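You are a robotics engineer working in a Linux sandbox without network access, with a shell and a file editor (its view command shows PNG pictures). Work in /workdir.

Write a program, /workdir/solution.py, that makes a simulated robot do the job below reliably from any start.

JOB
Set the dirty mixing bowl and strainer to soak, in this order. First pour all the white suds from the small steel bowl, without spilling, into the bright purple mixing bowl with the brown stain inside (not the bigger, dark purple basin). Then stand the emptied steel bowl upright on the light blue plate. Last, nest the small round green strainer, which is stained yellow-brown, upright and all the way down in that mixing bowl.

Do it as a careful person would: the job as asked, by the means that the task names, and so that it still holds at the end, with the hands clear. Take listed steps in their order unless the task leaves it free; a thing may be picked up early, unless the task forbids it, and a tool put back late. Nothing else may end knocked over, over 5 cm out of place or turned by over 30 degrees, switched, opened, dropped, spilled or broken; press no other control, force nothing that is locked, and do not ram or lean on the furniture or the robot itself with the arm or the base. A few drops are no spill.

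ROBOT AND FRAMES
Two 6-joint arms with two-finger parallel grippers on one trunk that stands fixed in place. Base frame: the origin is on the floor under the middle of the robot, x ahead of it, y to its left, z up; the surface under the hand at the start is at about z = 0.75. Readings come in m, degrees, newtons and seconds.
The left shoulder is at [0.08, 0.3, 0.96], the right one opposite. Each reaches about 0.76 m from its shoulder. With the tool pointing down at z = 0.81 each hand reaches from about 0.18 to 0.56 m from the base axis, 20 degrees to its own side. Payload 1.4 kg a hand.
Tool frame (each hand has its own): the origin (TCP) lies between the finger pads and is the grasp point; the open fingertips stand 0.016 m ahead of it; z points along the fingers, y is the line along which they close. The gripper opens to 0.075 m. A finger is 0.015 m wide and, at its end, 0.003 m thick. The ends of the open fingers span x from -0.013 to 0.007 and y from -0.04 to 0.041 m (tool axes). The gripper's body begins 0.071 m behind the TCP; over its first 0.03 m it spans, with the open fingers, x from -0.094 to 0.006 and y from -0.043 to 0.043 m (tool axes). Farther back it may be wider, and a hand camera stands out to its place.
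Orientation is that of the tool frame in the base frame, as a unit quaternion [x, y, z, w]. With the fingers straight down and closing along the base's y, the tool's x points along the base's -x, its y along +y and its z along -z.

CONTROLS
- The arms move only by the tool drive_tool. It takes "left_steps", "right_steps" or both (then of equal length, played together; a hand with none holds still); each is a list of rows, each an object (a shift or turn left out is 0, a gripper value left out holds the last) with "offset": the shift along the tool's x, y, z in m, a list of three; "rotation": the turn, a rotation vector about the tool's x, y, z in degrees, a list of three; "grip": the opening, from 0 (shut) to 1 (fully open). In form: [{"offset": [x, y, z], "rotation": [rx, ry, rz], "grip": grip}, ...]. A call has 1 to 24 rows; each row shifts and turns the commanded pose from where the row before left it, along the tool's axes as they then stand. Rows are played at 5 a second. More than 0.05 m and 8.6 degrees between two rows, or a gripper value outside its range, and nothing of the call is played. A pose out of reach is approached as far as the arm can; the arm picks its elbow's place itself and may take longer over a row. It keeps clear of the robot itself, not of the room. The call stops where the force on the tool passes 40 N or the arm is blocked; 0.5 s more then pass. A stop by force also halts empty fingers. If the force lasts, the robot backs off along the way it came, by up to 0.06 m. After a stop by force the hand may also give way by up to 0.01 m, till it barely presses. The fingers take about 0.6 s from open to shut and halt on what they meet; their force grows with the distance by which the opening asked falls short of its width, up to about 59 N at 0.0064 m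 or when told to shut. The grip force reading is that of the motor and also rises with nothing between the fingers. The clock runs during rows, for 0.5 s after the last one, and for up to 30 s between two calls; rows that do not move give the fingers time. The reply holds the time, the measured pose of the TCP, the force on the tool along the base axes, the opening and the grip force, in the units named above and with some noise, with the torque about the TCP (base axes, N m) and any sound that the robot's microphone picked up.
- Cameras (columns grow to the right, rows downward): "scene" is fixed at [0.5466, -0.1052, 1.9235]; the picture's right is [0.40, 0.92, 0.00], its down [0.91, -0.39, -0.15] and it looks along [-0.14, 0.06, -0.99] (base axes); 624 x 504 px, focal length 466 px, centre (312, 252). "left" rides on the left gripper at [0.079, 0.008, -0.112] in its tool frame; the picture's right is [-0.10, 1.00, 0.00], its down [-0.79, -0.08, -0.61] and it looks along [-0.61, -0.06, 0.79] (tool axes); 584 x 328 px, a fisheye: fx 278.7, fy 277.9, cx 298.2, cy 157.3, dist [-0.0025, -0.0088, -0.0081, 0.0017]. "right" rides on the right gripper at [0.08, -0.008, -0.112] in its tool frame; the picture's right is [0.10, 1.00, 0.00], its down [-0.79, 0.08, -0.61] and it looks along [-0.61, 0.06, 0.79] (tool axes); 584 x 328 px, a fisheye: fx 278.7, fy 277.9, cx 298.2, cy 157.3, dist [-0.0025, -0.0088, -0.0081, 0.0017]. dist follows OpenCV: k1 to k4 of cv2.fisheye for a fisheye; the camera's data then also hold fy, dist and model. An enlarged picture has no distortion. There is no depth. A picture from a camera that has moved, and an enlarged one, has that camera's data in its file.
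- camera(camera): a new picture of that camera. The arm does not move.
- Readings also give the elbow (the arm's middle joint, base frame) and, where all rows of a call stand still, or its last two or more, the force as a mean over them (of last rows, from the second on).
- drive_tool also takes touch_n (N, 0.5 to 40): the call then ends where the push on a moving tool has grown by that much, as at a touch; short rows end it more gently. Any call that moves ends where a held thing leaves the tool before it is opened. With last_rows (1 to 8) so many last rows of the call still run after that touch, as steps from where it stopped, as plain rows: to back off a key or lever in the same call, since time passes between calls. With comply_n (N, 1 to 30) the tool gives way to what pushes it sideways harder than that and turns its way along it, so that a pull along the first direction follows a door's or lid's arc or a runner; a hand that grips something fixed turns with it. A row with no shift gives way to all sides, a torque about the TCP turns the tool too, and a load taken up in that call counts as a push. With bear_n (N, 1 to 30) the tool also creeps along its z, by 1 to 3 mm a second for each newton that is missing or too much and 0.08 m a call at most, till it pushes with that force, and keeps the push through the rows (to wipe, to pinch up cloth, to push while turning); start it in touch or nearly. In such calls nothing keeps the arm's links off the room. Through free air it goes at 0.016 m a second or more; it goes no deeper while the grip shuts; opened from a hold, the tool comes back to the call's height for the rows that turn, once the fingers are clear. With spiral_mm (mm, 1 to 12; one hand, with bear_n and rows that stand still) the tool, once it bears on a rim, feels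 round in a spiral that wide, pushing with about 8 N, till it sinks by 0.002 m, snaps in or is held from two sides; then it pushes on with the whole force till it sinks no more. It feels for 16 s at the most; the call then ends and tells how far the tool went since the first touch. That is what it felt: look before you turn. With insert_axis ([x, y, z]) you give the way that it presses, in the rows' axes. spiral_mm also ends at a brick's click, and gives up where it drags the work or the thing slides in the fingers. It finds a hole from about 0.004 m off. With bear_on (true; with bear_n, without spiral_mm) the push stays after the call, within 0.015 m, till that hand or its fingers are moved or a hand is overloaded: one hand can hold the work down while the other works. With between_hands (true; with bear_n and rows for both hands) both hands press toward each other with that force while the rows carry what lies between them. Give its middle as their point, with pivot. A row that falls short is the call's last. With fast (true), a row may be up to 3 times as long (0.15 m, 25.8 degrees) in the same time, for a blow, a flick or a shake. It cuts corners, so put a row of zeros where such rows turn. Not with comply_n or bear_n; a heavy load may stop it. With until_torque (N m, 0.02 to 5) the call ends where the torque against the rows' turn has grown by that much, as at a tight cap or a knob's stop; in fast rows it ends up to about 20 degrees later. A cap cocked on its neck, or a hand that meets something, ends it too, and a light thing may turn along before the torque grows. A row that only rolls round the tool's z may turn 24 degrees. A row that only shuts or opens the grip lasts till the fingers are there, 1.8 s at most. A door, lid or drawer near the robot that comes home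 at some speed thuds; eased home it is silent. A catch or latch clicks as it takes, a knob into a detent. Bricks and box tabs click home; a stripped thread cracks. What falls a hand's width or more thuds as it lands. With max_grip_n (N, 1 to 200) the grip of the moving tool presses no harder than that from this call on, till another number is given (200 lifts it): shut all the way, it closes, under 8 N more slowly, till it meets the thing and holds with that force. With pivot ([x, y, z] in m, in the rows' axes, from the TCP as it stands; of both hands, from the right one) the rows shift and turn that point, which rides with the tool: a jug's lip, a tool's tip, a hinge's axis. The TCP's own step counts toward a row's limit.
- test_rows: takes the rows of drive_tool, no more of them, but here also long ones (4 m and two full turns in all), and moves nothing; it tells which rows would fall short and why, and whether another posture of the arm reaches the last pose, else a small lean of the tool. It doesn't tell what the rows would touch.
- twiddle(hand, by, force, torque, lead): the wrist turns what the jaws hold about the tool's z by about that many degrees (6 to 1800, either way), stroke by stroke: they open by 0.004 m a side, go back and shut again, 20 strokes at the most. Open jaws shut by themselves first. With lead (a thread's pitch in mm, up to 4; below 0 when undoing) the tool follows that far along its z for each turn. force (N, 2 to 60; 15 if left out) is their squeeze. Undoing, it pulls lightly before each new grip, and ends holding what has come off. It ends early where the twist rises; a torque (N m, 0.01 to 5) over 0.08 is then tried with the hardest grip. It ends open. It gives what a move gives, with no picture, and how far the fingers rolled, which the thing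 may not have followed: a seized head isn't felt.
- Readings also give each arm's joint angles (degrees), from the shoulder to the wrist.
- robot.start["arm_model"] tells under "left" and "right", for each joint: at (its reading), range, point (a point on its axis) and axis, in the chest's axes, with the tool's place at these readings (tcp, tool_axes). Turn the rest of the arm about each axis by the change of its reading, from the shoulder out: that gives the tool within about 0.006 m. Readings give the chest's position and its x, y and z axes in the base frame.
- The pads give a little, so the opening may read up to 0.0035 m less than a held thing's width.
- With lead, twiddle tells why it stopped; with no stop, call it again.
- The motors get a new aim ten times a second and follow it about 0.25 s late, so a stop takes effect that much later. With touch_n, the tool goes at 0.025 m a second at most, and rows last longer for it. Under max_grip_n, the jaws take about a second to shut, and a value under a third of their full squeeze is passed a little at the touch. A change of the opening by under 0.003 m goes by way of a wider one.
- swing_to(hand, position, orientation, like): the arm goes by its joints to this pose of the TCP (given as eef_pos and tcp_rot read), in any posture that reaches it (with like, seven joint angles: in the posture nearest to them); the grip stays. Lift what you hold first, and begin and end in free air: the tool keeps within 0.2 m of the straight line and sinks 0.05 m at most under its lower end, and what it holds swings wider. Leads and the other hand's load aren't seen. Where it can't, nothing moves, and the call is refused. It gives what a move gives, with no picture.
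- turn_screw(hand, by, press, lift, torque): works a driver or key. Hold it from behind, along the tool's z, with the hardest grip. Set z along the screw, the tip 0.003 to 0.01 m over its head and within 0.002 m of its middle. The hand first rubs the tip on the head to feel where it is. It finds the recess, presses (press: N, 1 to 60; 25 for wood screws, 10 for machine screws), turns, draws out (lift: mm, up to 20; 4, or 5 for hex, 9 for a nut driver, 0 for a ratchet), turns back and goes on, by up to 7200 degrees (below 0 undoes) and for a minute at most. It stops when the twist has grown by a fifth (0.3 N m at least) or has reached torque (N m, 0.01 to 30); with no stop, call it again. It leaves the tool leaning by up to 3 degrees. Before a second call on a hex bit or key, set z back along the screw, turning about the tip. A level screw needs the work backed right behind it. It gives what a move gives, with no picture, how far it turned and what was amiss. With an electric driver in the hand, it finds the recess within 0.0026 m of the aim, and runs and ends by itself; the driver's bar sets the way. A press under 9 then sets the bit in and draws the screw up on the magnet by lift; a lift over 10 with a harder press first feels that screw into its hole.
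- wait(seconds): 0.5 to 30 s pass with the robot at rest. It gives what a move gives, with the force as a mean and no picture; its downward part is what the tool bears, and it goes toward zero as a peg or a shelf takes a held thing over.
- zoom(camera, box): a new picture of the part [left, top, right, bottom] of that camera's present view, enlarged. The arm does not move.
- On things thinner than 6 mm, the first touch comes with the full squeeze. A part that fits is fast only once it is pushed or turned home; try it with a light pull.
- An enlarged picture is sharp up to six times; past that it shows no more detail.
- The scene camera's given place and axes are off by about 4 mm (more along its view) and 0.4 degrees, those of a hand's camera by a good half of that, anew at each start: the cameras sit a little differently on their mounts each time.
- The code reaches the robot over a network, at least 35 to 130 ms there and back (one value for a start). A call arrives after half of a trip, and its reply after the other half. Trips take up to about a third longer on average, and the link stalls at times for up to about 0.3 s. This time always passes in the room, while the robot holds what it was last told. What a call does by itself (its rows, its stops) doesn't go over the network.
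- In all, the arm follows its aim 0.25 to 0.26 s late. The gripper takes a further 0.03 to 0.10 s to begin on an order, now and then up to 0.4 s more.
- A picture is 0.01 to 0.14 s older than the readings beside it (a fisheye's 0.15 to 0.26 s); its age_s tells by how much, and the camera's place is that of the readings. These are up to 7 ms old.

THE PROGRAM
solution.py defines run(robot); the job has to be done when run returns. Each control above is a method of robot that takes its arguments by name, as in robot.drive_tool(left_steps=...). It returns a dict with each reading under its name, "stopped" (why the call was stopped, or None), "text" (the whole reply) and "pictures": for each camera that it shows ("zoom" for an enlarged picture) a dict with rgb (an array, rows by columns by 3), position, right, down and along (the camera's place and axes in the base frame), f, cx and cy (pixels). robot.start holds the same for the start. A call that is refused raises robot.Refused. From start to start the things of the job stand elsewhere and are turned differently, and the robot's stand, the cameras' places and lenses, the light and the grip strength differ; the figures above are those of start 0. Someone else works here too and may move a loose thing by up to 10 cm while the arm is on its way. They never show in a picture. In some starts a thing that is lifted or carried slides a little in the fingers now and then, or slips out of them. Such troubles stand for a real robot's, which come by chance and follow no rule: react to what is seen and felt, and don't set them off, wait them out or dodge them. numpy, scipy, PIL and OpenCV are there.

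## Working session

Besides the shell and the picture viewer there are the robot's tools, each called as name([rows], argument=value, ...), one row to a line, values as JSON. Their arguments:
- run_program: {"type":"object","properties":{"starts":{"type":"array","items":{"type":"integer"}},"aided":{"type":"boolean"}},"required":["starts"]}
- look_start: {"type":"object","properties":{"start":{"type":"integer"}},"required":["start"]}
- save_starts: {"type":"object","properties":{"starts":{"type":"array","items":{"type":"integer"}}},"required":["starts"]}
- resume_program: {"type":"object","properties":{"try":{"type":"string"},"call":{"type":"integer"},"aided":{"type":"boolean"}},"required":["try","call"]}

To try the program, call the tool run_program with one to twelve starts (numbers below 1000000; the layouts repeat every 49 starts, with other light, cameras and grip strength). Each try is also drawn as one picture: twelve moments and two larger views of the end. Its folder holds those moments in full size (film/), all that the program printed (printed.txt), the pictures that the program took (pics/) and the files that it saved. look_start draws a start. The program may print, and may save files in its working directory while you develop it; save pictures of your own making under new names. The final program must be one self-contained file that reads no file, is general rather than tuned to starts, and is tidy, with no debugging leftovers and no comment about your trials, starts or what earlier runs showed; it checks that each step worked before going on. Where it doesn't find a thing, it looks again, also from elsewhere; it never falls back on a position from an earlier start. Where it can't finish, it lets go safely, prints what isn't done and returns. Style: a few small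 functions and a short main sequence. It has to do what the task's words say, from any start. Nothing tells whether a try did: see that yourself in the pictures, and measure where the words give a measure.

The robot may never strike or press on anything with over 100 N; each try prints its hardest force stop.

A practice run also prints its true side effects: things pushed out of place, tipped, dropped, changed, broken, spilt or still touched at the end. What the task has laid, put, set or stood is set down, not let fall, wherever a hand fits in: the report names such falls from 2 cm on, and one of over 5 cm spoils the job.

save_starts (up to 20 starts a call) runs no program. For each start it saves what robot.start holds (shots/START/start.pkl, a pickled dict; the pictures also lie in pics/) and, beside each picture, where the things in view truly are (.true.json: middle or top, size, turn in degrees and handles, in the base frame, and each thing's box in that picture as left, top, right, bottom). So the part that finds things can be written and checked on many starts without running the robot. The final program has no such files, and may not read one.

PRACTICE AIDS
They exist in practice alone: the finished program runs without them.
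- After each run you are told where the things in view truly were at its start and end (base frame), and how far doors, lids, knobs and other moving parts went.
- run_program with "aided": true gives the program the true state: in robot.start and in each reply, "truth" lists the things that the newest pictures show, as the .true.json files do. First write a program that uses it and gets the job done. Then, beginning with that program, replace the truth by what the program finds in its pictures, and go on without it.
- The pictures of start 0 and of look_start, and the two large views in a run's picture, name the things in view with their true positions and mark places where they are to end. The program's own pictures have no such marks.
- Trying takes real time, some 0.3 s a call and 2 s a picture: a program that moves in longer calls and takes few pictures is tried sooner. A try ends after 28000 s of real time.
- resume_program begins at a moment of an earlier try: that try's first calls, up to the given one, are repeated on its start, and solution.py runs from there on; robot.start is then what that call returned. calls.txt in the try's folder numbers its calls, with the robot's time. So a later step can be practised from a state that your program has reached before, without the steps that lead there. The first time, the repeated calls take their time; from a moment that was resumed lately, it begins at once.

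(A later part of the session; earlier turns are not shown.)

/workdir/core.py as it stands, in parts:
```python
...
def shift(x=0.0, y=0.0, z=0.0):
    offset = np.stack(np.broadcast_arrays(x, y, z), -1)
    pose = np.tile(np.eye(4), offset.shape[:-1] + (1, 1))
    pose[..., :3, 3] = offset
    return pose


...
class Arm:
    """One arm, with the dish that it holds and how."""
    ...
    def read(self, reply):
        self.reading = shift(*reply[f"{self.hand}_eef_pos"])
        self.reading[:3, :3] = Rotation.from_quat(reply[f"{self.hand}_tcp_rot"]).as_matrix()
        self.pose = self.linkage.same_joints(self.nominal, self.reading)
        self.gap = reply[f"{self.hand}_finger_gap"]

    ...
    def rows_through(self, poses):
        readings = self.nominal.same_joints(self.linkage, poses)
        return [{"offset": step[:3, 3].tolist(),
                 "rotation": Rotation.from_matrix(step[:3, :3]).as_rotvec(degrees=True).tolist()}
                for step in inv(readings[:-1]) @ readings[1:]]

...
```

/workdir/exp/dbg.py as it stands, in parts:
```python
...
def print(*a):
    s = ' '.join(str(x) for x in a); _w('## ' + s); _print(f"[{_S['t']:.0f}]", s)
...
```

View /workdir/view/ends.png

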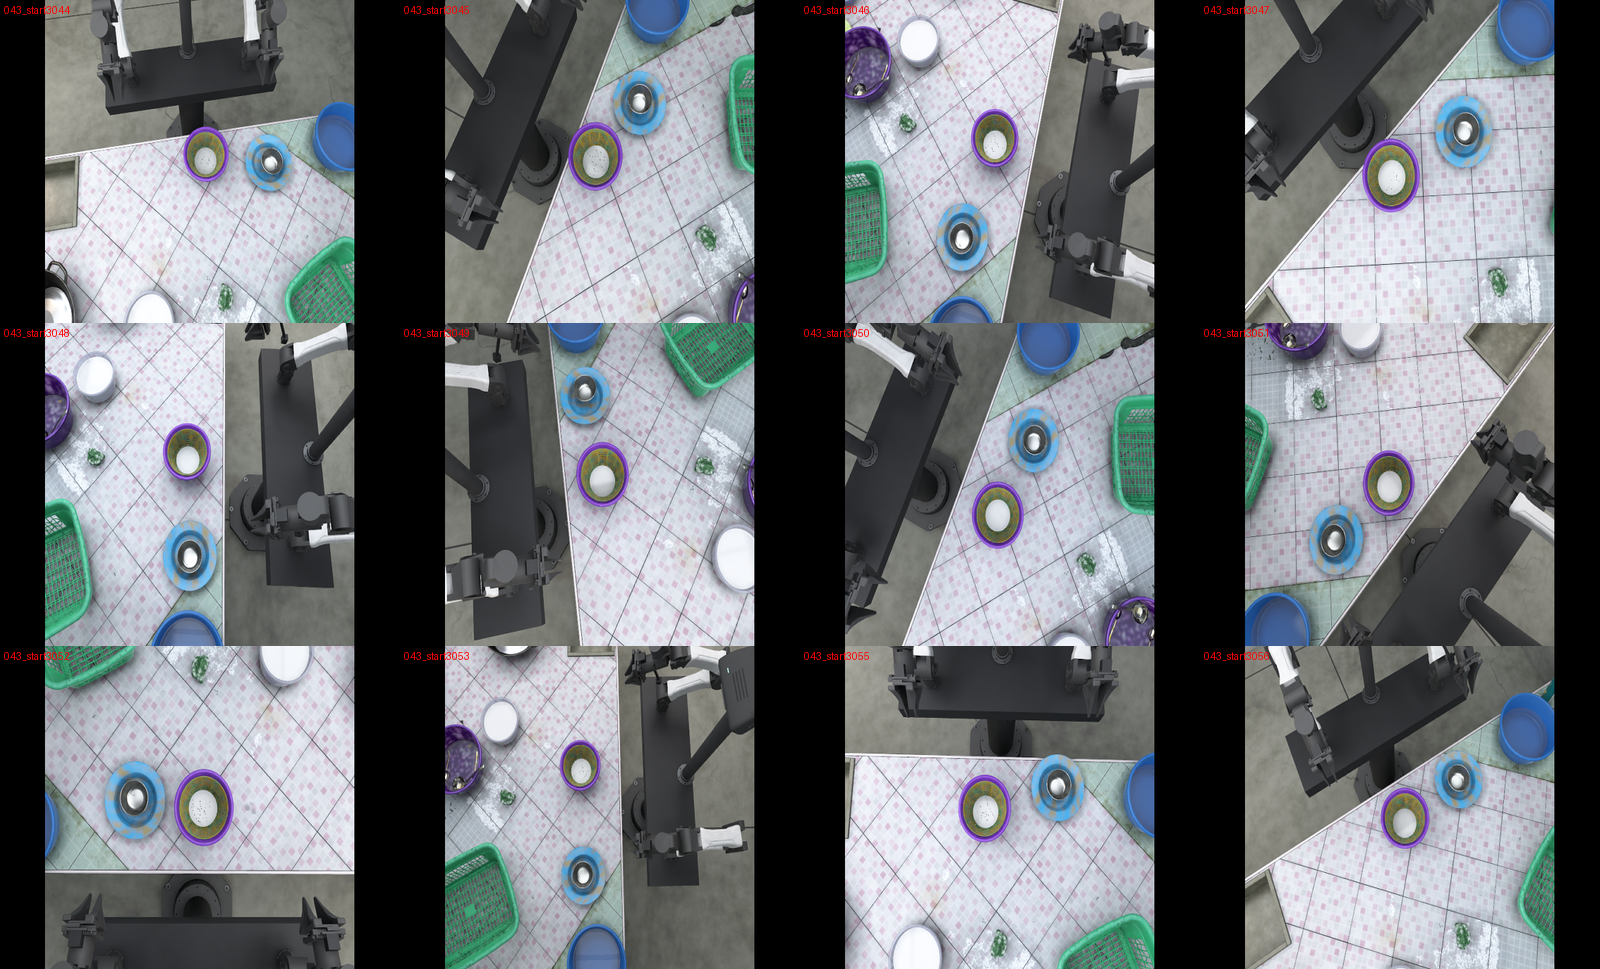

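run_program(starts=[3057,3058,3059,3060,3061,3062,3063,3064,3065,3066,3067,3068])

```text
start 3057: the program ran to its end; ended at 155 s after 123 calls; force stops 0; side effects: none; picture: runs/044_start3057/film.png
truly, at the start (base frame, m): sauce bowl middle [0.567, -0.332, 0.773], turned 82.0 degrees; mixing bowl middle [0.487, -0.024, 0.799], turned 167.0 degrees; deep plate middle [0.48, 0.299, 0.765], turned -6.0 degrees; deep strainer middle [0.72, 0.041, 0.792], turned 90.0 degrees; purple bowl top [0.487, -0.024, 0.754], turned 167.0 degrees; rinsing basin middle [0.475, 0.655, 0.803], turned -90.0 degrees
truly, at the end (base frame, m): sauce bowl middle [0.484, 0.309, 0.777], turned 113.0 degrees; mixing bowl middle [0.486, -0.023, 0.799], turned 168.0 degrees; deep plate middle [0.48, 0.299, 0.765], turned -6.0 degrees; deep strainer middle [0.486, -0.022, 0.797], turned 41.0 degrees; purple bowl top [0.486, -0.023, 0.754], turned 168.0 degrees
All three steps are finished.

start 3058: the program ran to its end; ended at 168 s after 130 calls; force stops 0; side effects: none; picture: runs/044_start3058/film.png
truly, at the start (base frame, m): sauce bowl middle [0.516, -0.234, 0.773], turned -134.0 degrees; mixing bowl middle [0.427, 0.014, 0.799], turned 91.0 degrees; deep plate middle [0.514, 0.333, 0.765], turned 17.0 degrees; deep strainer middle [0.72, 0.047, 0.792], turned -74.0 degrees; purple bowl top [0.427, 0.014, 0.754], turned 91.0 degrees; rinsing basin middle [0.425, 0.705, 0.803], turned -90.0 degrees
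truly, at the end (base frame, m): sauce bowl middle [0.518, 0.34, 0.777], turned -106.0 degrees; mixing bowl middle [0.428, 0.015, 0.799], turned 93.0 degrees; deep plate middle [0.514, 0.333, 0.765], turned 17.0 degrees; deep strainer middle [0.428, 0.016, 0.797], turned -142.0 degrees; purple bowl top [0.428, 0.015, 0.754], turned 93.0 degrees
All three steps are finished.

start 3059: the program ran to its end; ended at 170 s after 133 calls; force stops 0; side effects: none; picture: runs/044_start3059/film.png
truly, at the start (base frame, m): sauce bowl middle [0.378, -0.295, 0.773], turned -46.0 degrees; mixing bowl middle [0.453, -0.035, 0.799], turned 96.0 degrees; deep plate middle [0.5, 0.25, 0.765], turned -90.0 degrees; deep strainer middle [0.68, 0.08, 0.792], turned -90.0 degrees; purple bowl top [0.453, -0.035, 0.754], turned 96.0 degrees; rinsing basin middle [0.425, 0.655, 0.803], turned -90.0 degrees
truly, at the end (base frame, m): sauce bowl middle [0.5, 0.266, 0.777], turned -110.0 degrees; mixing bowl middle [0.448, -0.03, 0.799], turned 96.0 degrees; deep plate middle [0.5, 0.25, 0.765], turned -90.0 degrees; deep strainer middle [0.448, -0.03, 0.797], turned -141.0 degrees; purple bowl top [0.448, -0.03, 0.754], turned 96.0 degrees
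All three steps are finished.

start 3060: the program ran to its end; ended at 173 s after 132 calls; force stops 0; side effects: none; picture: runs/044_start3060/film.png
truly, at the start (base frame, m): sauce bowl middle [0.51, -0.32, 0.773], turned 164.0 degrees; mixing bowl middle [0.45, -0.086, 0.799], turned -89.0 degrees; deep plate middle [0.431, 0.262, 0.765], turned 82.0 degrees; deep strainer middle [0.728, -0.086, 0.792], turned -17.0 degrees; purple bowl top [0.45, -0.086, 0.754], turned -89.0 degrees; rinsing basin middle [0.425, 0.605, 0.803], turned -90.0 degrees
truly, at the end (base frame, m): sauce bowl middle [0.436, 0.27, 0.777], turned 162.0 degrees; mixing bowl middle [0.445, -0.089, 0.799], turned -89.0 degrees; deep plate middle [0.431, 0.262, 0.765], turned 82.0 degrees; deep strainer middle [0.445, -0.089, 0.797], turned -8.0 degrees; purple bowl top [0.445, -0.089, 0.754], turned -89.0 degrees; rinsing basin middle [0.425, 0.605, 0.803], turned -90.0 degrees
All three steps are finished.

start 3061: the program ran to its end; ended at 172 s after 134 calls; force stops 0; side effects: none; picture: runs/044_start3061/film.png
truly, at the start (base frame, m): sauce bowl middle [0.409, -0.322, 0.773], turned 77.0 degrees; mixing bowl middle [0.436, -0.038, 0.799], turned -95.0 degrees; deep plate middle [0.43, 0.234, 0.765], turned -93.0 degrees; deep strainer middle [0.706, -0.043, 0.792], turned 9.0 degrees; purple bowl top [0.436, -0.038, 0.754], turned -95.0 degrees; rinsing basin middle [0.425, 0.655, 0.803], turned -90.0 degrees
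truly, at the end (base frame, m): sauce bowl middle [0.428, 0.233, 0.777], turned 114.0 degrees; mixing bowl middle [0.435, -0.038, 0.799], turned -95.0 degrees; deep plate middle [0.43, 0.234, 0.765], turned -93.0 degrees; deep strainer middle [0.435, -0.038, 0.796], turned 13.0 degrees; purple bowl top [0.435, -0.038, 0.754], turned -95.0 degrees
All three steps are finished.

start 3062: the program ran to its end; ended at 177 s after 131 calls; force stops 0; side effects: none; picture: runs/044_start3062/film.png
truly, at the start (base frame, m): sauce bowl middle [0.375, -0.253, 0.773], turned 84.0 degrees; mixing bowl middle [0.458, 0.051, 0.799], turned -33.0 degrees; deep plate middle [0.529, 0.412, 0.765], turned 98.0 degrees; deep strainer middle [0.741, 0.085, 0.792], turned 176.0 degrees; purple bowl top [0.458, 0.051, 0.754], turned -33.0 degrees; rinsing basin middle [0.425, 0.705, 0.803], turned -90.0 degrees
truly, at the end (base frame, m): sauce bowl middle [0.525, 0.416, 0.777], turned 104.0 degrees; mixing bowl middle [0.455, 0.054, 0.799], turned -34.0 degrees; deep plate middle [0.529, 0.412, 0.765], turned 98.0 degrees; deep strainer middle [0.456, 0.054, 0.796], turned 148.0 degrees; purple bowl top [0.455, 0.054, 0.754], turned -34.0 degrees; rinsing basin middle [0.425, 0.705, 0.803], turned -90.0 degrees
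Mishap: the strainer has been moved
All three steps are finished.

start 3063: the program ran to its end; ended at 164 s after 129 calls; force stops 0; side effects: none; picture: runs/044_start3063/film.png
truly, at the start (base frame, m): sauce bowl middle [0.39, -0.324, 0.773], turned 0.0 degrees; mixing bowl middle [0.455, -0.035, 0.799], turned -175.0 degrees; deep plate middle [0.385, 0.289, 0.765], turned 2.0 degrees; deep strainer middle [0.68, 0.08, 0.792], turned -90.0 degrees; purple bowl top [0.455, -0.035, 0.754], turned -175.0 degrees; rinsing basin middle [0.425, 0.655, 0.803], turned -90.0 degrees
truly, at the end (base frame, m): sauce bowl middle [0.384, 0.288, 0.777], turned -71.0 degrees; mixing bowl middle [0.452, -0.03, 0.799], turned -176.0 degrees; deep plate middle [0.385, 0.289, 0.765], turned 2.0 degrees; deep strainer middle [0.452, -0.03, 0.797], turned -145.0 degrees; purple bowl top [0.452, -0.03, 0.754], turned -176.0 degrees
All three steps are finished.

start 3064: the program ran to its end; ended at 170 s after 130 calls; force stops 0; side effects: none; picture: runs/044_start3064/film.png
truly, at the start (base frame, m): sauce bowl middle [0.583, -0.321, 0.773], turned 117.0 degrees; mixing bowl middle [0.474, -0.109, 0.799], turned -170.0 degrees; deep plate middle [0.529, 0.238, 0.765], turned 25.0 degrees; deep strainer middle [0.737, -0.056, 0.792], turned 5.0 degrees; purple bowl top [0.474, -0.109, 0.754], turned -170.0 degrees; rinsing basin middle [0.525, 0.555, 0.803], turned -90.0 degrees
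truly, at the end (base frame, m): sauce bowl middle [0.531, 0.245, 0.777], turned 126.0 degrees; mixing bowl middle [0.472, -0.109, 0.799], turned -170.0 degrees; deep plate middle [0.529, 0.238, 0.765], turned 25.0 degrees; deep strainer middle [0.472, -0.109, 0.797], turned -18.0 degrees; purple bowl top [0.472, -0.109, 0.754], turned -170.0 degrees
All three steps are finished.

start 3065: the program ran to its end; ended at 175 s after 130 calls; force stops 0; side effects: none; picture: runs/044_start3065/film.png
truly, at the start (base frame, m): sauce bowl middle [0.389, -0.264, 0.773], turned -152.0 degrees; mixing bowl middle [0.407, -0.045, 0.799], turned 101.0 degrees; deep plate middle [0.458, 0.308, 0.765], turned 60.0 degrees; deep strainer middle [0.711, -0.031, 0.792], turned 85.0 degrees; purple bowl top [0.407, -0.045, 0.754], turned 101.0 degrees; rinsing basin middle [0.425, 0.655, 0.803], turned -90.0 degrees
truly, at the end (base frame, m): sauce bowl middle [0.46, 0.314, 0.777], turned 138.0 degrees; mixing bowl middle [0.407, -0.043, 0.799], turned 100.0 degrees; deep plate middle [0.458, 0.308, 0.765], turned 60.0 degrees; deep strainer middle [0.407, -0.043, 0.797], turned 137.0 degrees; purple bowl top [0.407, -0.043, 0.754], turned 100.0 degrees
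All three steps are finished.

start 3066: the program ran to its end; ended at 169 s after 134 calls; force stops 0; side effects: none; picture: runs/044_start3066/film.png
truly, at the start (base frame, m): sauce bowl middle [0.384, -0.246, 0.773], turned -91.0 degrees; mixing bowl middle [0.444, -0.012, 0.799], turned 100.0 degrees; deep plate middle [0.431, 0.293, 0.765], turned 14.0 degrees; deep strainer middle [0.749, 0.008, 0.792], turned 87.0 degrees; purple bowl top [0.444, -0.012, 0.754], turned 100.0 degrees; rinsing basin middle [0.475, 0.655, 0.803], turned -90.0 degrees
truly, at the end (base frame, m): sauce bowl middle [0.433, 0.302, 0.777], turned -156.0 degrees; mixing bowl middle [0.442, -0.015, 0.799], turned 98.0 degrees; deep plate middle [0.431, 0.293, 0.765], turned 14.0 degrees; deep strainer middle [0.442, -0.015, 0.796], turned 30.0 degrees; purple bowl top [0.442, -0.015, 0.754], turned 98.0 degrees
All three steps are finished.

start 3067: the program ran to its end; ended at 167 s after 123 calls; force stops 0; side effects: none; picture: runs/044_start3067/film.png
truly, at the start (base frame, m): sauce bowl middle [0.45, -0.403, 0.773], turned -57.0 degrees; mixing bowl middle [0.482, -0.167, 0.799], turned -48.0 degrees; deep plate middle [0.412, 0.268, 0.765], turned -154.0 degrees; deep strainer middle [0.756, -0.058, 0.792], turned -175.0 degrees; purple bowl top [0.482, -0.167, 0.754], turned -48.0 degrees; rinsing basin middle [0.425, 0.605, 0.803], turned -90.0 degrees
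truly, at the end (base frame, m): sauce bowl middle [0.413, 0.267, 0.777], turned -40.0 degrees; mixing bowl middle [0.486, -0.169, 0.799], turned -48.0 degrees; deep plate middle [0.412, 0.268, 0.765], turned -154.0 degrees; deep strainer middle [0.486, -0.169, 0.796], turned 155.0 degrees; purple bowl top [0.486, -0.169, 0.754], turned -48.0 degrees; rinsing basin middle [0.425, 0.605, 0.803], turned -90.0 degrees
All three steps are finished.

start 3068: the program ran to its end; ended at 180 s after 133 calls; force stops 0; side effects: none; picture: runs/044_start3068/film.png
truly, at the start (base frame, m): sauce bowl middle [0.467, -0.192, 0.773], turned 127.0 degrees; mixing bowl middle [0.464, 0.039, 0.799], turned 98.0 degrees; deep plate middle [0.533, 0.315, 0.765], turned -178.0 degrees; deep strainer middle [0.772, 0.026, 0.792], turned -98.0 degrees; purple bowl top [0.464, 0.039, 0.754], turned 98.0 degrees; rinsing basin middle [0.475, 0.705, 0.803], turned -90.0 degrees
truly, at the end (base frame, m): sauce bowl middle [0.536, 0.314, 0.777], turned 173.0 degrees; mixing bowl middle [0.463, 0.038, 0.799], turned 99.0 degrees; deep plate middle [0.533, 0.315, 0.765], turned -178.0 degrees; deep strainer middle [0.462, 0.038, 0.797], turned -136.0 degrees; purple bowl top [0.463, 0.038, 0.754], turned 99.0 degrees
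All three steps are finished.
```

run_program(starts=[3069,3070,3071,3072,3073,3074,3076,3077,3078,3080,3081,3082])

```text
start 3069: the program ran to its end; ended at 182 s after 139 calls; force stops 0; side effects: none; picture: runs/045_start3069/film.png
truly, at the start (base frame, m): sauce bowl middle [0.418, -0.262, 0.773], turned 21.0 degrees; mixing bowl middle [0.454, 0.001, 0.799], turned 86.0 degrees; deep plate middle [0.437, 0.296, 0.765], turned 78.0 degrees; deep strainer middle [0.716, 0.025, 0.792], turned 59.0 degrees; purple bowl top [0.454, 0.001, 0.754], turned 86.0 degrees; rinsing basin middle [0.425, 0.655, 0.803], turned -90.0 degrees
truly, at the end (base frame, m): sauce bowl middle [0.438, 0.294, 0.777], turned 45.0 degrees; mixing bowl middle [0.453, 0.003, 0.799], turned 86.0 degrees; deep plate middle [0.437, 0.296, 0.765], turned 78.0 degrees; deep strainer middle [0.453, 0.003, 0.797], turned 3.0 degrees; purple bowl top [0.453, 0.003, 0.754], turned 86.0 degrees; rinsing basin middle [0.425, 0.655, 0.803], turned -90.0 degrees
Mishap: the strainer has been moved
All three steps are finished.

start 3070: the program ran to its end; ended at 169 s after 134 calls; force stops 0; side effects: none; picture: runs/045_start3070/film.png
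truly, at the start (base frame, m): sauce bowl middle [0.525, -0.39, 0.773], turned -180.0 degrees; mixing bowl middle [0.422, -0.113, 0.799], turned 0.0 degrees; deep plate middle [0.436, 0.277, 0.765], turned -91.0 degrees; deep strainer middle [0.728, -0.029, 0.792], turned 76.0 degrees; purple bowl top [0.422, -0.113, 0.754], turned 0.0 degrees; rinsing basin middle [0.425, 0.605, 0.803], turned -90.0 degrees
truly, at the end (base frame, m): sauce bowl middle [0.44, 0.285, 0.777], turned -160.0 degrees; mixing bowl middle [0.423, -0.113, 0.799], turned 0.0 degrees; deep plate middle [0.436, 0.277, 0.765], turned -91.0 degrees; deep strainer middle [0.423, -0.113, 0.797], turned 106.0 degrees; purple bowl top [0.423, -0.113, 0.754], turned 0.0 degrees; rinsing basin middle [0.425, 0.605, 0.803], turned -90.0 degrees
All three steps are finished.

start 3071: the program ran to its end; ended at 205 s after 153 calls; force stops 0; side effects: spilled 94 ml or g; something was spilt; picture: runs/045_start3071/film.png
truly, at the start (base frame, m): sauce bowl middle [0.495, -0.198, 0.773], turned -4.0 degrees; mixing bowl middle [0.48, -0.01, 0.799], turned -90.0 degrees; deep plate middle [0.461, 0.286, 0.765], turned 39.0 degrees; deep strainer middle [0.699, -0.062, 0.792], turned 6.0 degrees; purple bowl top [0.48, -0.01, 0.754], turned -90.0 degrees; rinsing basin middle [0.425, 0.655, 0.803], turned -90.0 degrees
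truly, at the end (base frame, m): sauce bowl middle [0.464, 0.291, 0.777], turned -41.0 degrees; mixing bowl middle [0.478, -0.014, 0.799], turned -91.0 degrees; deep plate middle [0.461, 0.286, 0.765], turned 39.0 degrees; deep strainer middle [0.477, -0.014, 0.797], turned 14.0 degrees; purple bowl top [0.478, -0.014, 0.754], turned -91.0 degrees
Mishap: the steel bowl is not in the right hand
All three steps are finished.
The full steel bowl fell from the hand, so some suds may have been spilt instead of poured.

start 3072: the program ran to its end; ended at 160 s after 124 calls; force stops 0; side effects: none; picture: runs/045_start3072/film.png
truly, at the start (base frame, m): sauce bowl middle [0.525, -0.293, 0.773], turned 131.0 degrees; mixing bowl middle [0.478, -0.069, 0.799], turned 164.0 degrees; deep plate middle [0.472, 0.258, 0.765], turned 78.0 degrees; deep strainer middle [0.774, 0.016, 0.792], turned -89.0 degrees; purple bowl top [0.478, -0.069, 0.754], turned 164.0 degrees; rinsing basin middle [0.475, 0.605, 0.803], turned -90.0 degrees
truly, at the end (base frame, m): sauce bowl middle [0.473, 0.269, 0.777], turned 139.0 degrees; mixing bowl middle [0.481, -0.066, 0.799], turned 166.0 degrees; deep plate middle [0.472, 0.258, 0.765], turned 78.0 degrees; deep strainer middle [0.481, -0.066, 0.797], turned -95.0 degrees; purple bowl top [0.481, -0.066, 0.754], turned 166.0 degrees
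All three steps are finished.

start 3073: the program ran to its end; ended at 160 s after 126 calls; force stops 0; side effects: none; picture: runs/045_start3073/film.png
truly, at the start (base frame, m): sauce bowl middle [0.492, -0.254, 0.773], turned 132.0 degrees; mixing bowl middle [0.414, -0.032, 0.799], turned 173.0 degrees; deep plate middle [0.45, 0.265, 0.765], turned -65.0 degrees; deep strainer middle [0.713, -0.084, 0.792], turned -115.0 degrees; purple bowl top [0.414, -0.032, 0.754], turned 173.0 degrees; rinsing basin middle [0.475, 0.605, 0.803], turned -90.0 degrees
truly, at the end (base frame, m): sauce bowl middle [0.451, 0.284, 0.777], turned 117.0 degrees; mixing bowl middle [0.413, -0.031, 0.799], turned 172.0 degrees; deep plate middle [0.45, 0.265, 0.765], turned -65.0 degrees; deep strainer middle [0.413, -0.031, 0.796], turned -57.0 degrees; purple bowl top [0.413, -0.031, 0.754], turned 172.0 degrees
All three steps are finished.

start 3074: the program ran to its end; ended at 169 s after 125 calls; force stops 0; side effects: none; picture: runs/045_start3074/film.png
truly, at the start (base frame, m): sauce bowl middle [0.568, -0.257, 0.773], turned 62.0 degrees; mixing bowl middle [0.434, -0.052, 0.799], turned 82.0 degrees; deep plate middle [0.556, 0.293, 0.765], turned -82.0 degrees; deep strainer middle [0.736, -0.04, 0.792], turned 162.0 degrees; purple bowl top [0.434, -0.052, 0.754], turned 82.0 degrees; rinsing basin middle [0.475, 0.605, 0.803], turned -90.0 degrees
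truly, at the end (base frame, m): sauce bowl middle [0.56, 0.292, 0.777], turned 81.0 degrees; mixing bowl middle [0.438, -0.051, 0.799], turned 80.0 degrees; deep plate middle [0.556, 0.293, 0.765], turned -82.0 degrees; deep strainer middle [0.438, -0.051, 0.796], turned 175.0 degrees; purple bowl top [0.438, -0.051, 0.754], turned 80.0 degrees
All three steps are finished.

start 3076: the program ran to its end; ended at 203 s after 147 calls; force stops 0; side effects: none; picture: runs/045_start3076/film.png
truly, at the start (base frame, m): sauce bowl middle [0.491, -0.36, 0.773], turned 44.0 degrees; mixing bowl middle [0.402, -0.107, 0.799], turned 127.0 degrees; deep plate middle [0.479, 0.311, 0.765], turned 5.0 degrees; deep strainer middle [0.718, 0.042, 0.792], turned 81.0 degrees; purple bowl top [0.402, -0.107, 0.754], turned 127.0 degrees; rinsing basin middle [0.425, 0.655, 0.803], turned -90.0 degrees
truly, at the end (base frame, m): sauce bowl middle [0.485, 0.317, 0.777], turned 60.0 degrees; mixing bowl middle [0.404, -0.105, 0.799], turned 128.0 degrees; deep plate middle [0.479, 0.311, 0.765], turned 5.0 degrees; deep strainer middle [0.404, -0.106, 0.796], turned 40.0 degrees; purple bowl top [0.404, -0.105, 0.754], turned 128.0 degrees; rinsing basin middle [0.425, 0.655, 0.803], turned -90.0 degrees
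Mishap: the strainer has been moved
All three steps are finished.

start 3077: the program ran to its end; ended at 180 s after 140 calls; force stops 0; side effects: none; picture: runs/045_start3077/film.png
truly, at the start (base frame, m): sauce bowl middle [0.451, -0.238, 0.773], turned -53.0 degrees; mixing bowl middle [0.457, -0.028, 0.799], turned -99.0 degrees; deep plate middle [0.375, 0.274, 0.765], turned 9.0 degrees; deep strainer middle [0.735, 0.006, 0.792], turned -103.0 degrees; purple bowl top [0.457, -0.028, 0.754], turned -99.0 degrees; rinsing basin middle [0.425, 0.655, 0.803], turned -90.0 degrees
truly, at the end (base frame, m): sauce bowl middle [0.38, 0.279, 0.777], turned -56.0 degrees; mixing bowl middle [0.454, -0.026, 0.799], turned -99.0 degrees; deep plate middle [0.375, 0.274, 0.765], turned 9.0 degrees; deep strainer middle [0.454, -0.026, 0.796], turned -146.0 degrees; purple bowl top [0.454, -0.026, 0.754], turned -99.0 degrees
All three steps are finished.

start 3078: the program ran to its end; ended at 157 s after 126 calls; force stops 0; side effects: none; picture: runs/045_start3078/film.png
truly, at the start (base frame, m): sauce bowl middle [0.362, -0.299, 0.773], turned 108.0 degrees; mixing bowl middle [0.48, -0.06, 0.799], turned -90.0 degrees; deep plate middle [0.43, 0.266, 0.765], turned 109.0 degrees; deep strainer middle [0.68, 0.03, 0.792], turned -90.0 degrees; purple bowl top [0.48, -0.06, 0.754], turned -90.0 degrees; rinsing basin middle [0.425, 0.605, 0.803], turned -90.0 degrees
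truly, at the end (base frame, m): sauce bowl middle [0.427, 0.265, 0.777], turned 27.0 degrees; mixing bowl middle [0.479, -0.059, 0.799], turned -90.0 degrees; deep plate middle [0.43, 0.266, 0.765], turned 109.0 degrees; deep strainer middle [0.479, -0.058, 0.797], turned -126.0 degrees; purple bowl top [0.479, -0.059, 0.754], turned -90.0 degrees; rinsing basin middle [0.425, 0.605, 0.803], turned -90.0 degrees
All three steps are finished.

start 3080: the program ran to its end; ended at 180 s after 135 calls; force stops 0; side effects: none; picture: runs/045_start3080/film.png
truly, at the start (base frame, m): sauce bowl middle [0.476, -0.33, 0.773], turned -152.0 degrees; mixing bowl middle [0.43, -0.074, 0.799], turned -86.0 degrees; deep plate middle [0.428, 0.274, 0.765], turned -75.0 degrees; deep strainer middle [0.71, -0.014, 0.792], turned 80.0 degrees; purple bowl top [0.43, -0.074, 0.754], turned -86.0 degrees; rinsing basin middle [0.425, 0.655, 0.803], turned -90.0 degrees
truly, at the end (base frame, m): sauce bowl middle [0.431, 0.281, 0.777], turned -147.0 degrees; mixing bowl middle [0.429, -0.067, 0.799], turned -83.0 degrees; deep plate middle [0.428, 0.274, 0.765], turned -75.0 degrees; deep strainer middle [0.429, -0.067, 0.796], turned 71.0 degrees; purple bowl top [0.429, -0.067, 0.754], turned -83.0 degrees
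All three steps are finished.

start 3081: the program ran to its end; ended at 163 s after 125 calls; force stops 0; side effects: none; picture: runs/045_start3081/film.png
truly, at the start (base frame, m): sauce bowl middle [0.347, -0.297, 0.773], turned -49.0 degrees; mixing bowl middle [0.438, -0.021, 0.799], turned 178.0 degrees; deep plate middle [0.419, 0.289, 0.765], turned -154.0 degrees; deep strainer middle [0.727, -0.026, 0.792], turned -132.0 degrees; purple bowl top [0.438, -0.021, 0.754], turned 178.0 degrees; rinsing basin middle [0.425, 0.655, 0.803], turned -90.0 degrees
truly, at the end (base frame, m): sauce bowl middle [0.424, 0.297, 0.777], turned -132.0 degrees; mixing bowl middle [0.439, -0.019, 0.799], turned 178.0 degrees; deep plate middle [0.419, 0.289, 0.765], turned -154.0 degrees; deep strainer middle [0.439, -0.019, 0.796], turned -112.0 degrees; purple bowl top [0.439, -0.019, 0.754], turned 178.0 degrees
All three steps are finished.

start 3082: the program ran to its end; ended at 167 s after 122 calls; force stops 0; side effects: none; picture: runs/045_start3082/film.png
truly, at the start (base frame, m): sauce bowl middle [0.393, -0.194, 0.773], turned -18.0 degrees; mixing bowl middle [0.427, 0.028, 0.799], turned -160.0 degrees; deep plate middle [0.433, 0.322, 0.765], turned -106.0 degrees; deep strainer middle [0.745, 0.035, 0.792], turned 86.0 degrees; purple bowl top [0.427, 0.028, 0.754], turned -160.0 degrees; rinsing basin middle [0.475, 0.705, 0.803], turned -90.0 degrees
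truly, at the end (base frame, m): sauce bowl middle [0.432, 0.321, 0.777], turned -81.0 degrees; mixing bowl middle [0.425, 0.03, 0.799], turned -159.0 degrees; deep plate middle [0.433, 0.322, 0.765], turned -106.0 degrees; deep strainer middle [0.425, 0.03, 0.797], turned 32.0 degrees; purple bowl top [0.425, 0.03, 0.754], turned -159.0 degrees
All three steps are finished.
```

View /workdir/runs/045_start3071/film.png

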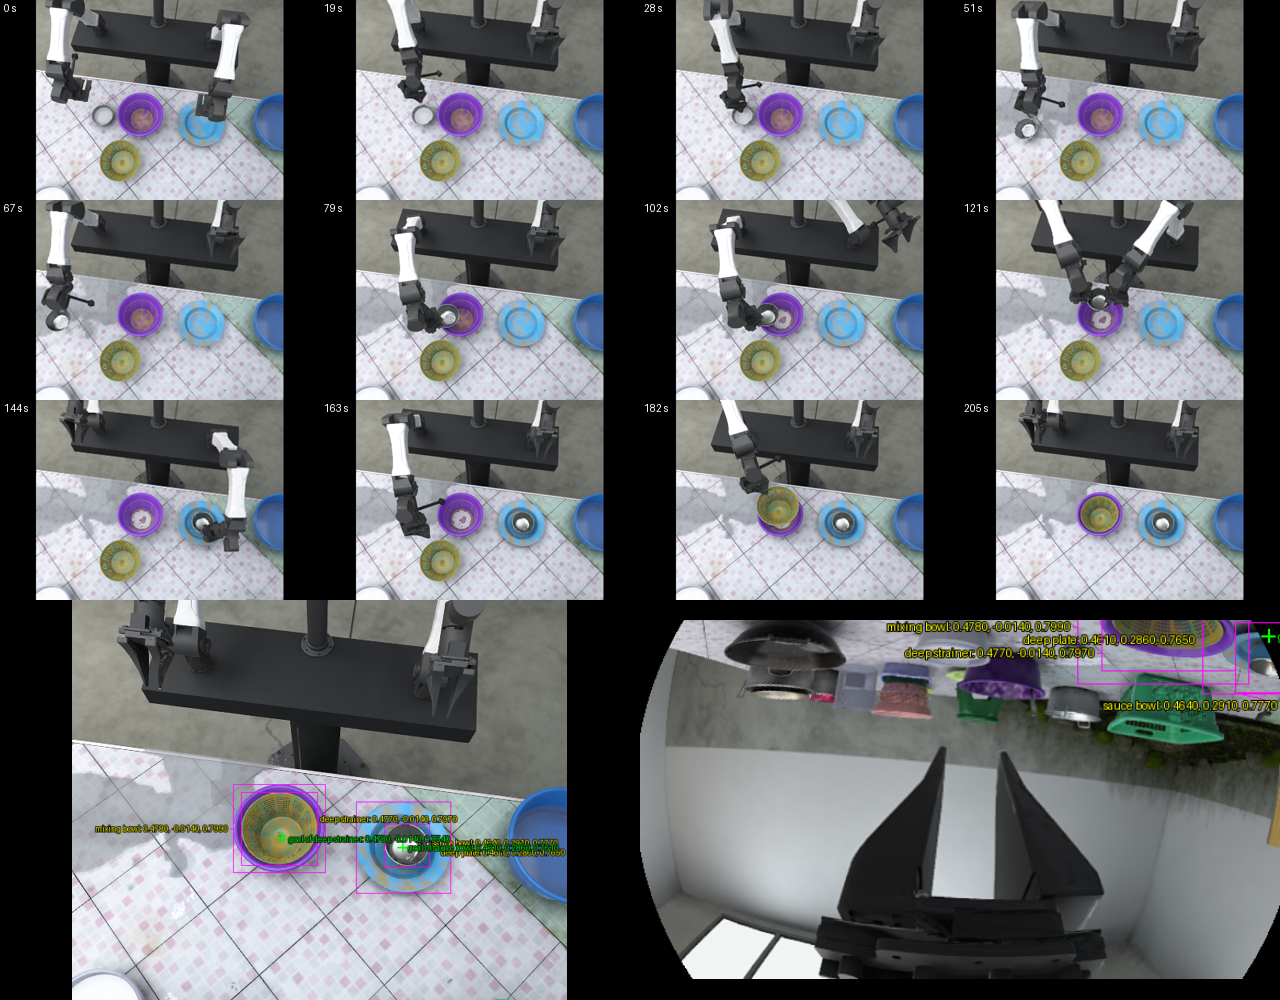

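```bash
cd /workdir/runs/045_start3071 && ls pics | grep png | head -24 | tr '\n' ' '; sed -n 9,50p calls.txt; sed -n 40,60p ../030_start21/trace.txt | cut -c1-220
```

```text
000_left.png 000_right.png 000_scene.png 011_scene.png 016_scene.png 017_right.png 020_scene.png 021_right.png 024_right.png 030_right.png 042_scene.png 047_scene.png 048_right.png 050_scene.png 051_right.png 054_right.png 060_right.png 064_right.png 069_right.png 070_scene.png 073_right.png 074_scene.png 081_right.png 086_scene.png 9 12.8 s camera
10 13.9 s test_rows
11 15.2 s drive_tool
12 18.6 s drive_tool
13 18.8 s camera
14 19.5 s camera
15 21.5 s drive_tool
16 22.7 s drive_tool
17 22.9 s camera
18 23.5 s camera
19 25.7 s drive_tool
20 27.0 s drive_tool
21 27.1 s camera
22 28.5 s drive_tool
23 29.9 s drive_tool
24 30.1 s test_rows
25 32.1 s drive_tool
26 32.2 s camera
27 32.5 s test_rows
28 35.3 s drive_tool
29 36.6 s drive_tool
30 36.7 s test_rows
31 38.8 s drive_tool
32 38.9 s test_rows
33 40.9 s drive_tool
34 41.1 s test_rows
35 44.1 s drive_tool
36 44.2 s camera
37 45.6 s test_rows
38 46.9 s drive_tool
39 51.1 s drive_tool
40 51.2 s camera
41 51.9 s camera
42 54.1 s drive_tool
43 54.2 s camera
44 54.9 s camera
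45 57.1 s drive_tool
46 58.3 s drive_tool
47 58.5 s camera
48 59.8 s drive_tool
49 61.3 s drive_tool
50 61.4 s test_rows
 35   47.7 pour_suds/take/pinch/move r n=3 p=[ 0.381 -0.354  0.815] q=[-23  20 124  23  35 -38] g=0.0449 F=1 lag=[-1  2 -3]/[1 1 0] 
 36   47.7     #8 sight steel bowl 0.76 d=[-0. -1. -1.] dn=[0. 1.] n=[0. 1.] tcp r=56 z=14
 37   49.6 pour_suds/take/pinch/move r n=6 p=[ 0.393 -0.339  0.788] q=[-19  25 125  15  34 -34] g=0.0449 F=2 lag=[-2  2 -4]/[0 1 0] 
 38   49.6     #9 sight steel bowl 0.74 d=[ 2.  2. -1.] dn=[-0. -0.] n=[-0.  1.] tcp r=47 z=-12
 39   51.1 pour_suds/take/pinch r n=3 p=[ 0.393 -0.339  0.788] q=[-19  25 125  15  34 -34] g=0.0449 F=1 lag=[-2  2 -4]/[0 1 0] 
 40   52.4 pour_suds/take/pinch/shut r n=2 p=[ 0.391 -0.339  0.786] q=[-19  26 125  15  34 -34] g=0.005 F=2 lag=[ 0  1 -3]/[0 0 0] steel=[0.375, -0.296, 0.775]/3 
 42   54.6 pour_suds/take/rise r n=7 p=[ 0.385 -0.338  0.82 ] q=[-19  20 123  24  34 -34] g=0.005 F=4 lag=[6 1 9]/[ 0 -1  0] steel=[0.369, -0.296, 0.808]/3 
 43   54.6     #10 check_hold steel bowl 0.71 d=[-3.  3. -2.] dn=[ 3. -3.] n=[ 0. -4.] tcp r=50 z=-10
 45   57.6 pour_suds/take/rise r n=11 p=[ 0.386 -0.339  0.903] q=[-19  11 113  44  34 -34] g=0.002 F=4 lag=[ 3  1 10]/[ 0 -1  0] steel=[0.366, -0.292, 0.868]/4 
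 46   57.6     #11 check_hold steel bowl 0.72 d=[  2.  -4. -21.] dn=[-4.  5.] n=[4. 2.] tcp r=49 z=8
 48   63.3 pour_suds/bring_to_pour r n=24 p=[ 0.528 -0.116  0.945] q=[ 13  44  55  60  33 -25] g=0.002 F=13 lag=[2 4 4]/[ 1 -1  0] steel=[0.492, -0.078, 0.909]/2 
 49   63.3     #12 check_hold steel bowl 0.64 d=[-2. -0. -1.] dn=[-1. -0.] n=[-2.  2.] tcp r=51 z=8
 50   63.3     pour_suds/line_up/check_unmoved/search/search mixing bowl 0.78 [ 0.447 -0.042]
 50   63.3     pour_suds/line_up/check_unmoved/search/search plate 0.80 [0.493 0.241]
 50   63.3     pour_suds/line_up/check_unmoved/search/search strainer 0.96 [0.673 0.072]
 50   63.3     #13 line_up steel bowl 0.81 d=[-6. -6.  0.] dn=[-0. -0.] n=[-2.  2.] tcp r=8 z=-0
 52   65.6 pour_suds/bring_to_pour r n=5 p=[ 0.525 -0.124  0.928] q=[ 12  39  68  49  32 -15] g=0.002 F=5 lag=[ 1  2 11]/[ 1 -1 -1] steel=[0.493, -0.077, 0.894]/1 
 53   65.6     #14 check_hold steel bowl 0.67 d=[-2.  2. -1.] dn=[-1. -1.] n=[-1.  0.] tcp r=53 z=9
 54   65.6     pour_suds/check_unmoved/search/search mixing bowl 0.79 [ 0.447 -0.042]
 54   65.6     pour_suds/check_unmoved/search/search plate 0.81 [0.493 0.241]
 54   65.6     pour_suds/check_unmoved/search/search strainer 0.96 [0.673 0.072]
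```

```bash
cd /workdir && cp solution.py solution_v7_clean.py && cat core.py > solution.py && cat >> solution.py <<'E'

def run(robot):
    arm = Arm(robot, 'right')
    def show(r):
        b = [t for t in r.get('truth', []) if 'sauce' in t['name']]
        print(r['clock'], r['right_eef_pos'], 'gap', r['right_finger_gap'], 'grip', r['right_gripper_force'], 'F', r['right_ft_force'], b and (b[0]['centre'], b[0]['tilt'], b[0]['yaw']), r['stopped'])
    show(robot.start)
    for k in range(8):
        rows = arm.rows_through(np.array([arm.pose, shift(z=0.006) @ arm.pose, shift(z=0.012) @ arm.pose]))
        r = robot.drive_tool(right_steps=rows); arm.read(r); show(r)
        robot.camera(camera='right')
E
```

```text
(no output)
```

resume_program(try="045_start3071", call=27, aided=true)

```text
start 3071: the program ran to its end; ended at 42 s after 16 calls; force stops 0; side effects: spilled 66 ml or g; sauce bowl was dropped, not set down; something was spilt; picture: runs/046_start3071/film.png
truly, at the start (base frame, m): sauce bowl middle [0.495, -0.198, 0.773], turned -4.0 degrees; mixing bowl middle [0.48, -0.01, 0.799], turned -90.0 degrees; deep plate middle [0.461, 0.286, 0.765], turned 39.0 degrees; deep strainer middle [0.699, -0.062, 0.792], turned 6.0 degrees; purple bowl top [0.48, -0.01, 0.754], turned -90.0 degrees; rinsing basin middle [0.425, 0.655, 0.803], turned -90.0 degrees
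truly, at the end (base frame, m): sauce bowl middle [0.469, -0.249, 0.773], turned 131.0 degrees; mixing bowl middle [0.48, -0.01, 0.799], turned -90.0 degrees; deep plate middle [0.461, 0.286, 0.765], turned 39.0 degrees; deep strainer middle [0.699, -0.062, 0.792], turned 6.0 degrees; purple bowl top [0.48, -0.01, 0.754], turned -90.0 degrees
32.5 [0.4498, -0.2222, 0.8219] gap 0.0037 grip 54.1 F [0.3, -0.7, -3.8] ([0.482, -0.197, 0.802], 2, 2.0) None
33.5 [0.4484, -0.2227, 0.8331] gap 0.0037 grip 53.9 F [0.4, 0.2, -4.9] ([0.481, -0.198, 0.813], 2, 2.0) None
34.7 [0.4489, -0.2227, 0.8452] gap 0.0037 grip 53.7 F [-1.9, -0.2, -4.3] ([0.482, -0.197, 0.825], 2, 2.0) None
35.9 [0.4496, -0.2221, 0.857] gap 0.0037 grip 54.0 F [0.8, 0.0, -5.2] ([0.482, -0.197, 0.837], 2, 2.0) None
37.1 [0.4487, -0.222, 0.8692] gap 0.0037 grip 53.5 F [0.4, 0.0, -3.7] ([0.482, -0.197, 0.849], 2, 2.0) None
38.3 [0.4491, -0.2228, 0.8813] gap 0.0037 grip 53.2 F [0.6, 0.5, -3.7] ([0.482, -0.197, 0.861], 3, 2.0) None
39.5 [0.4488, -0.2233, 0.8928] gap 0.0037 grip 53.8 F [0.8, 0.0, -3.8] ([0.482, -0.197, 0.872], 3, 2.0) None
40.6 [0.4509, -0.2225, 0.9083] gap 0.0 grip 34.8 F [1.6, 0.8, -3.1] ([0.463, -0.229, 0.787], 24, 7.0) None
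41.7 [0.4519, -0.2224, 0.9119] gap 0.0 grip 34.6 F [0.1, 0.3, 0.1] ([0.469, -0.249, 0.773], 0, 131.0) stopped in row 2 (right hand): the held thing left the tool; the commanded pose is now the measured one
```

resume_program(try="039_start3042", call=26, aided=true)

```text
start 3042: the program ran to its end; ended at 38 s after 16 calls; force stops 0; side effects: sauce bowl is still touched; something was spilt; picture: runs/047_start3042/film.png
truly, at the start (base frame, m): sauce bowl middle [0.406, -0.268, 0.773], turned -111.0 degrees; mixing bowl middle [0.452, -0.036, 0.799], turned 168.0 degrees; deep plate middle [0.393, 0.319, 0.765], turned -171.0 degrees; deep strainer middle [0.7, 0.0, 0.792], turned -95.0 degrees; purple bowl top [0.452, -0.036, 0.754], turned 168.0 degrees; rinsing basin middle [0.425, 0.655, 0.803], turned -90.0 degrees
truly, at the end (base frame, m): sauce bowl middle [0.395, -0.274, 0.886], turned -116.0 degrees; mixing bowl middle [0.452, -0.036, 0.799], turned 168.0 degrees; deep plate middle [0.393, 0.319, 0.765], turned -171.0 degrees; deep strainer middle [0.7, 0.0, 0.792], turned -95.0 degrees; purple bowl top [0.452, -0.036, 0.754], turned 168.0 degrees
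29.6 [0.3538, -0.2863, 0.8264] gap 0.0034 grip 50.8 F [1.2, -0.1, -4.3] ([0.393, -0.27, 0.807], 2, -110.0) None
30.5 [0.3533, -0.2864, 0.8376] gap 0.0034 grip 51.5 F [-3.5, -0.2, -4.3] ([0.392, -0.27, 0.818], 2, -110.0) None
31.6 [0.3537, -0.2864, 0.8493] gap 0.0034 grip 51.5 F [0.2, 0.8, -4.1] ([0.392, -0.27, 0.83], 2, -110.0) None
32.6 [0.3533, -0.2862, 0.8619] gap 0.0029 grip 50.6 F [3.1, 0.6, -4.5] ([0.397, -0.274, 0.827], 9, -116.0) None
33.7 [0.3536, -0.2863, 0.873] gap 0.0024 grip 51.1 F [0.9, 1.7, -4.9] ([0.397, -0.274, 0.838], 9, -116.0) None
34.7 [0.3528, -0.2857, 0.8848] gap 0.0024 grip 51.6 F [0.5, 0.5, -5.4] ([0.396, -0.274, 0.85], 9, -116.0) None
35.8 [0.3526, -0.2863, 0.8981] gap 0.0024 grip 50.8 F [-0.3, -0.3, -3.9] ([0.396, -0.274, 0.864], 9, -116.0) None
36.8 [0.3525, -0.2865, 0.9081] gap 0.0024 grip 50.8 F [-0.5, -0.2, -4.0] ([0.396, -0.274, 0.874], 9, -116.0) None
37.9 [0.3524, -0.2869, 0.9212] gap 0.0024 grip 50.7 F [0.3, 0.3, -5.6] ([0.395, -0.274, 0.887], 9, -116.0) None
```

```bash
cd /workdir && cp solution_v7_clean.py solution.py
```

```text
(no output)
```

```bash
cd /workdir && cmp solution.py solution_v7_clean.py && cmp solution.py runs/045_start3082/solution.py && echo same
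```

```text
same
```

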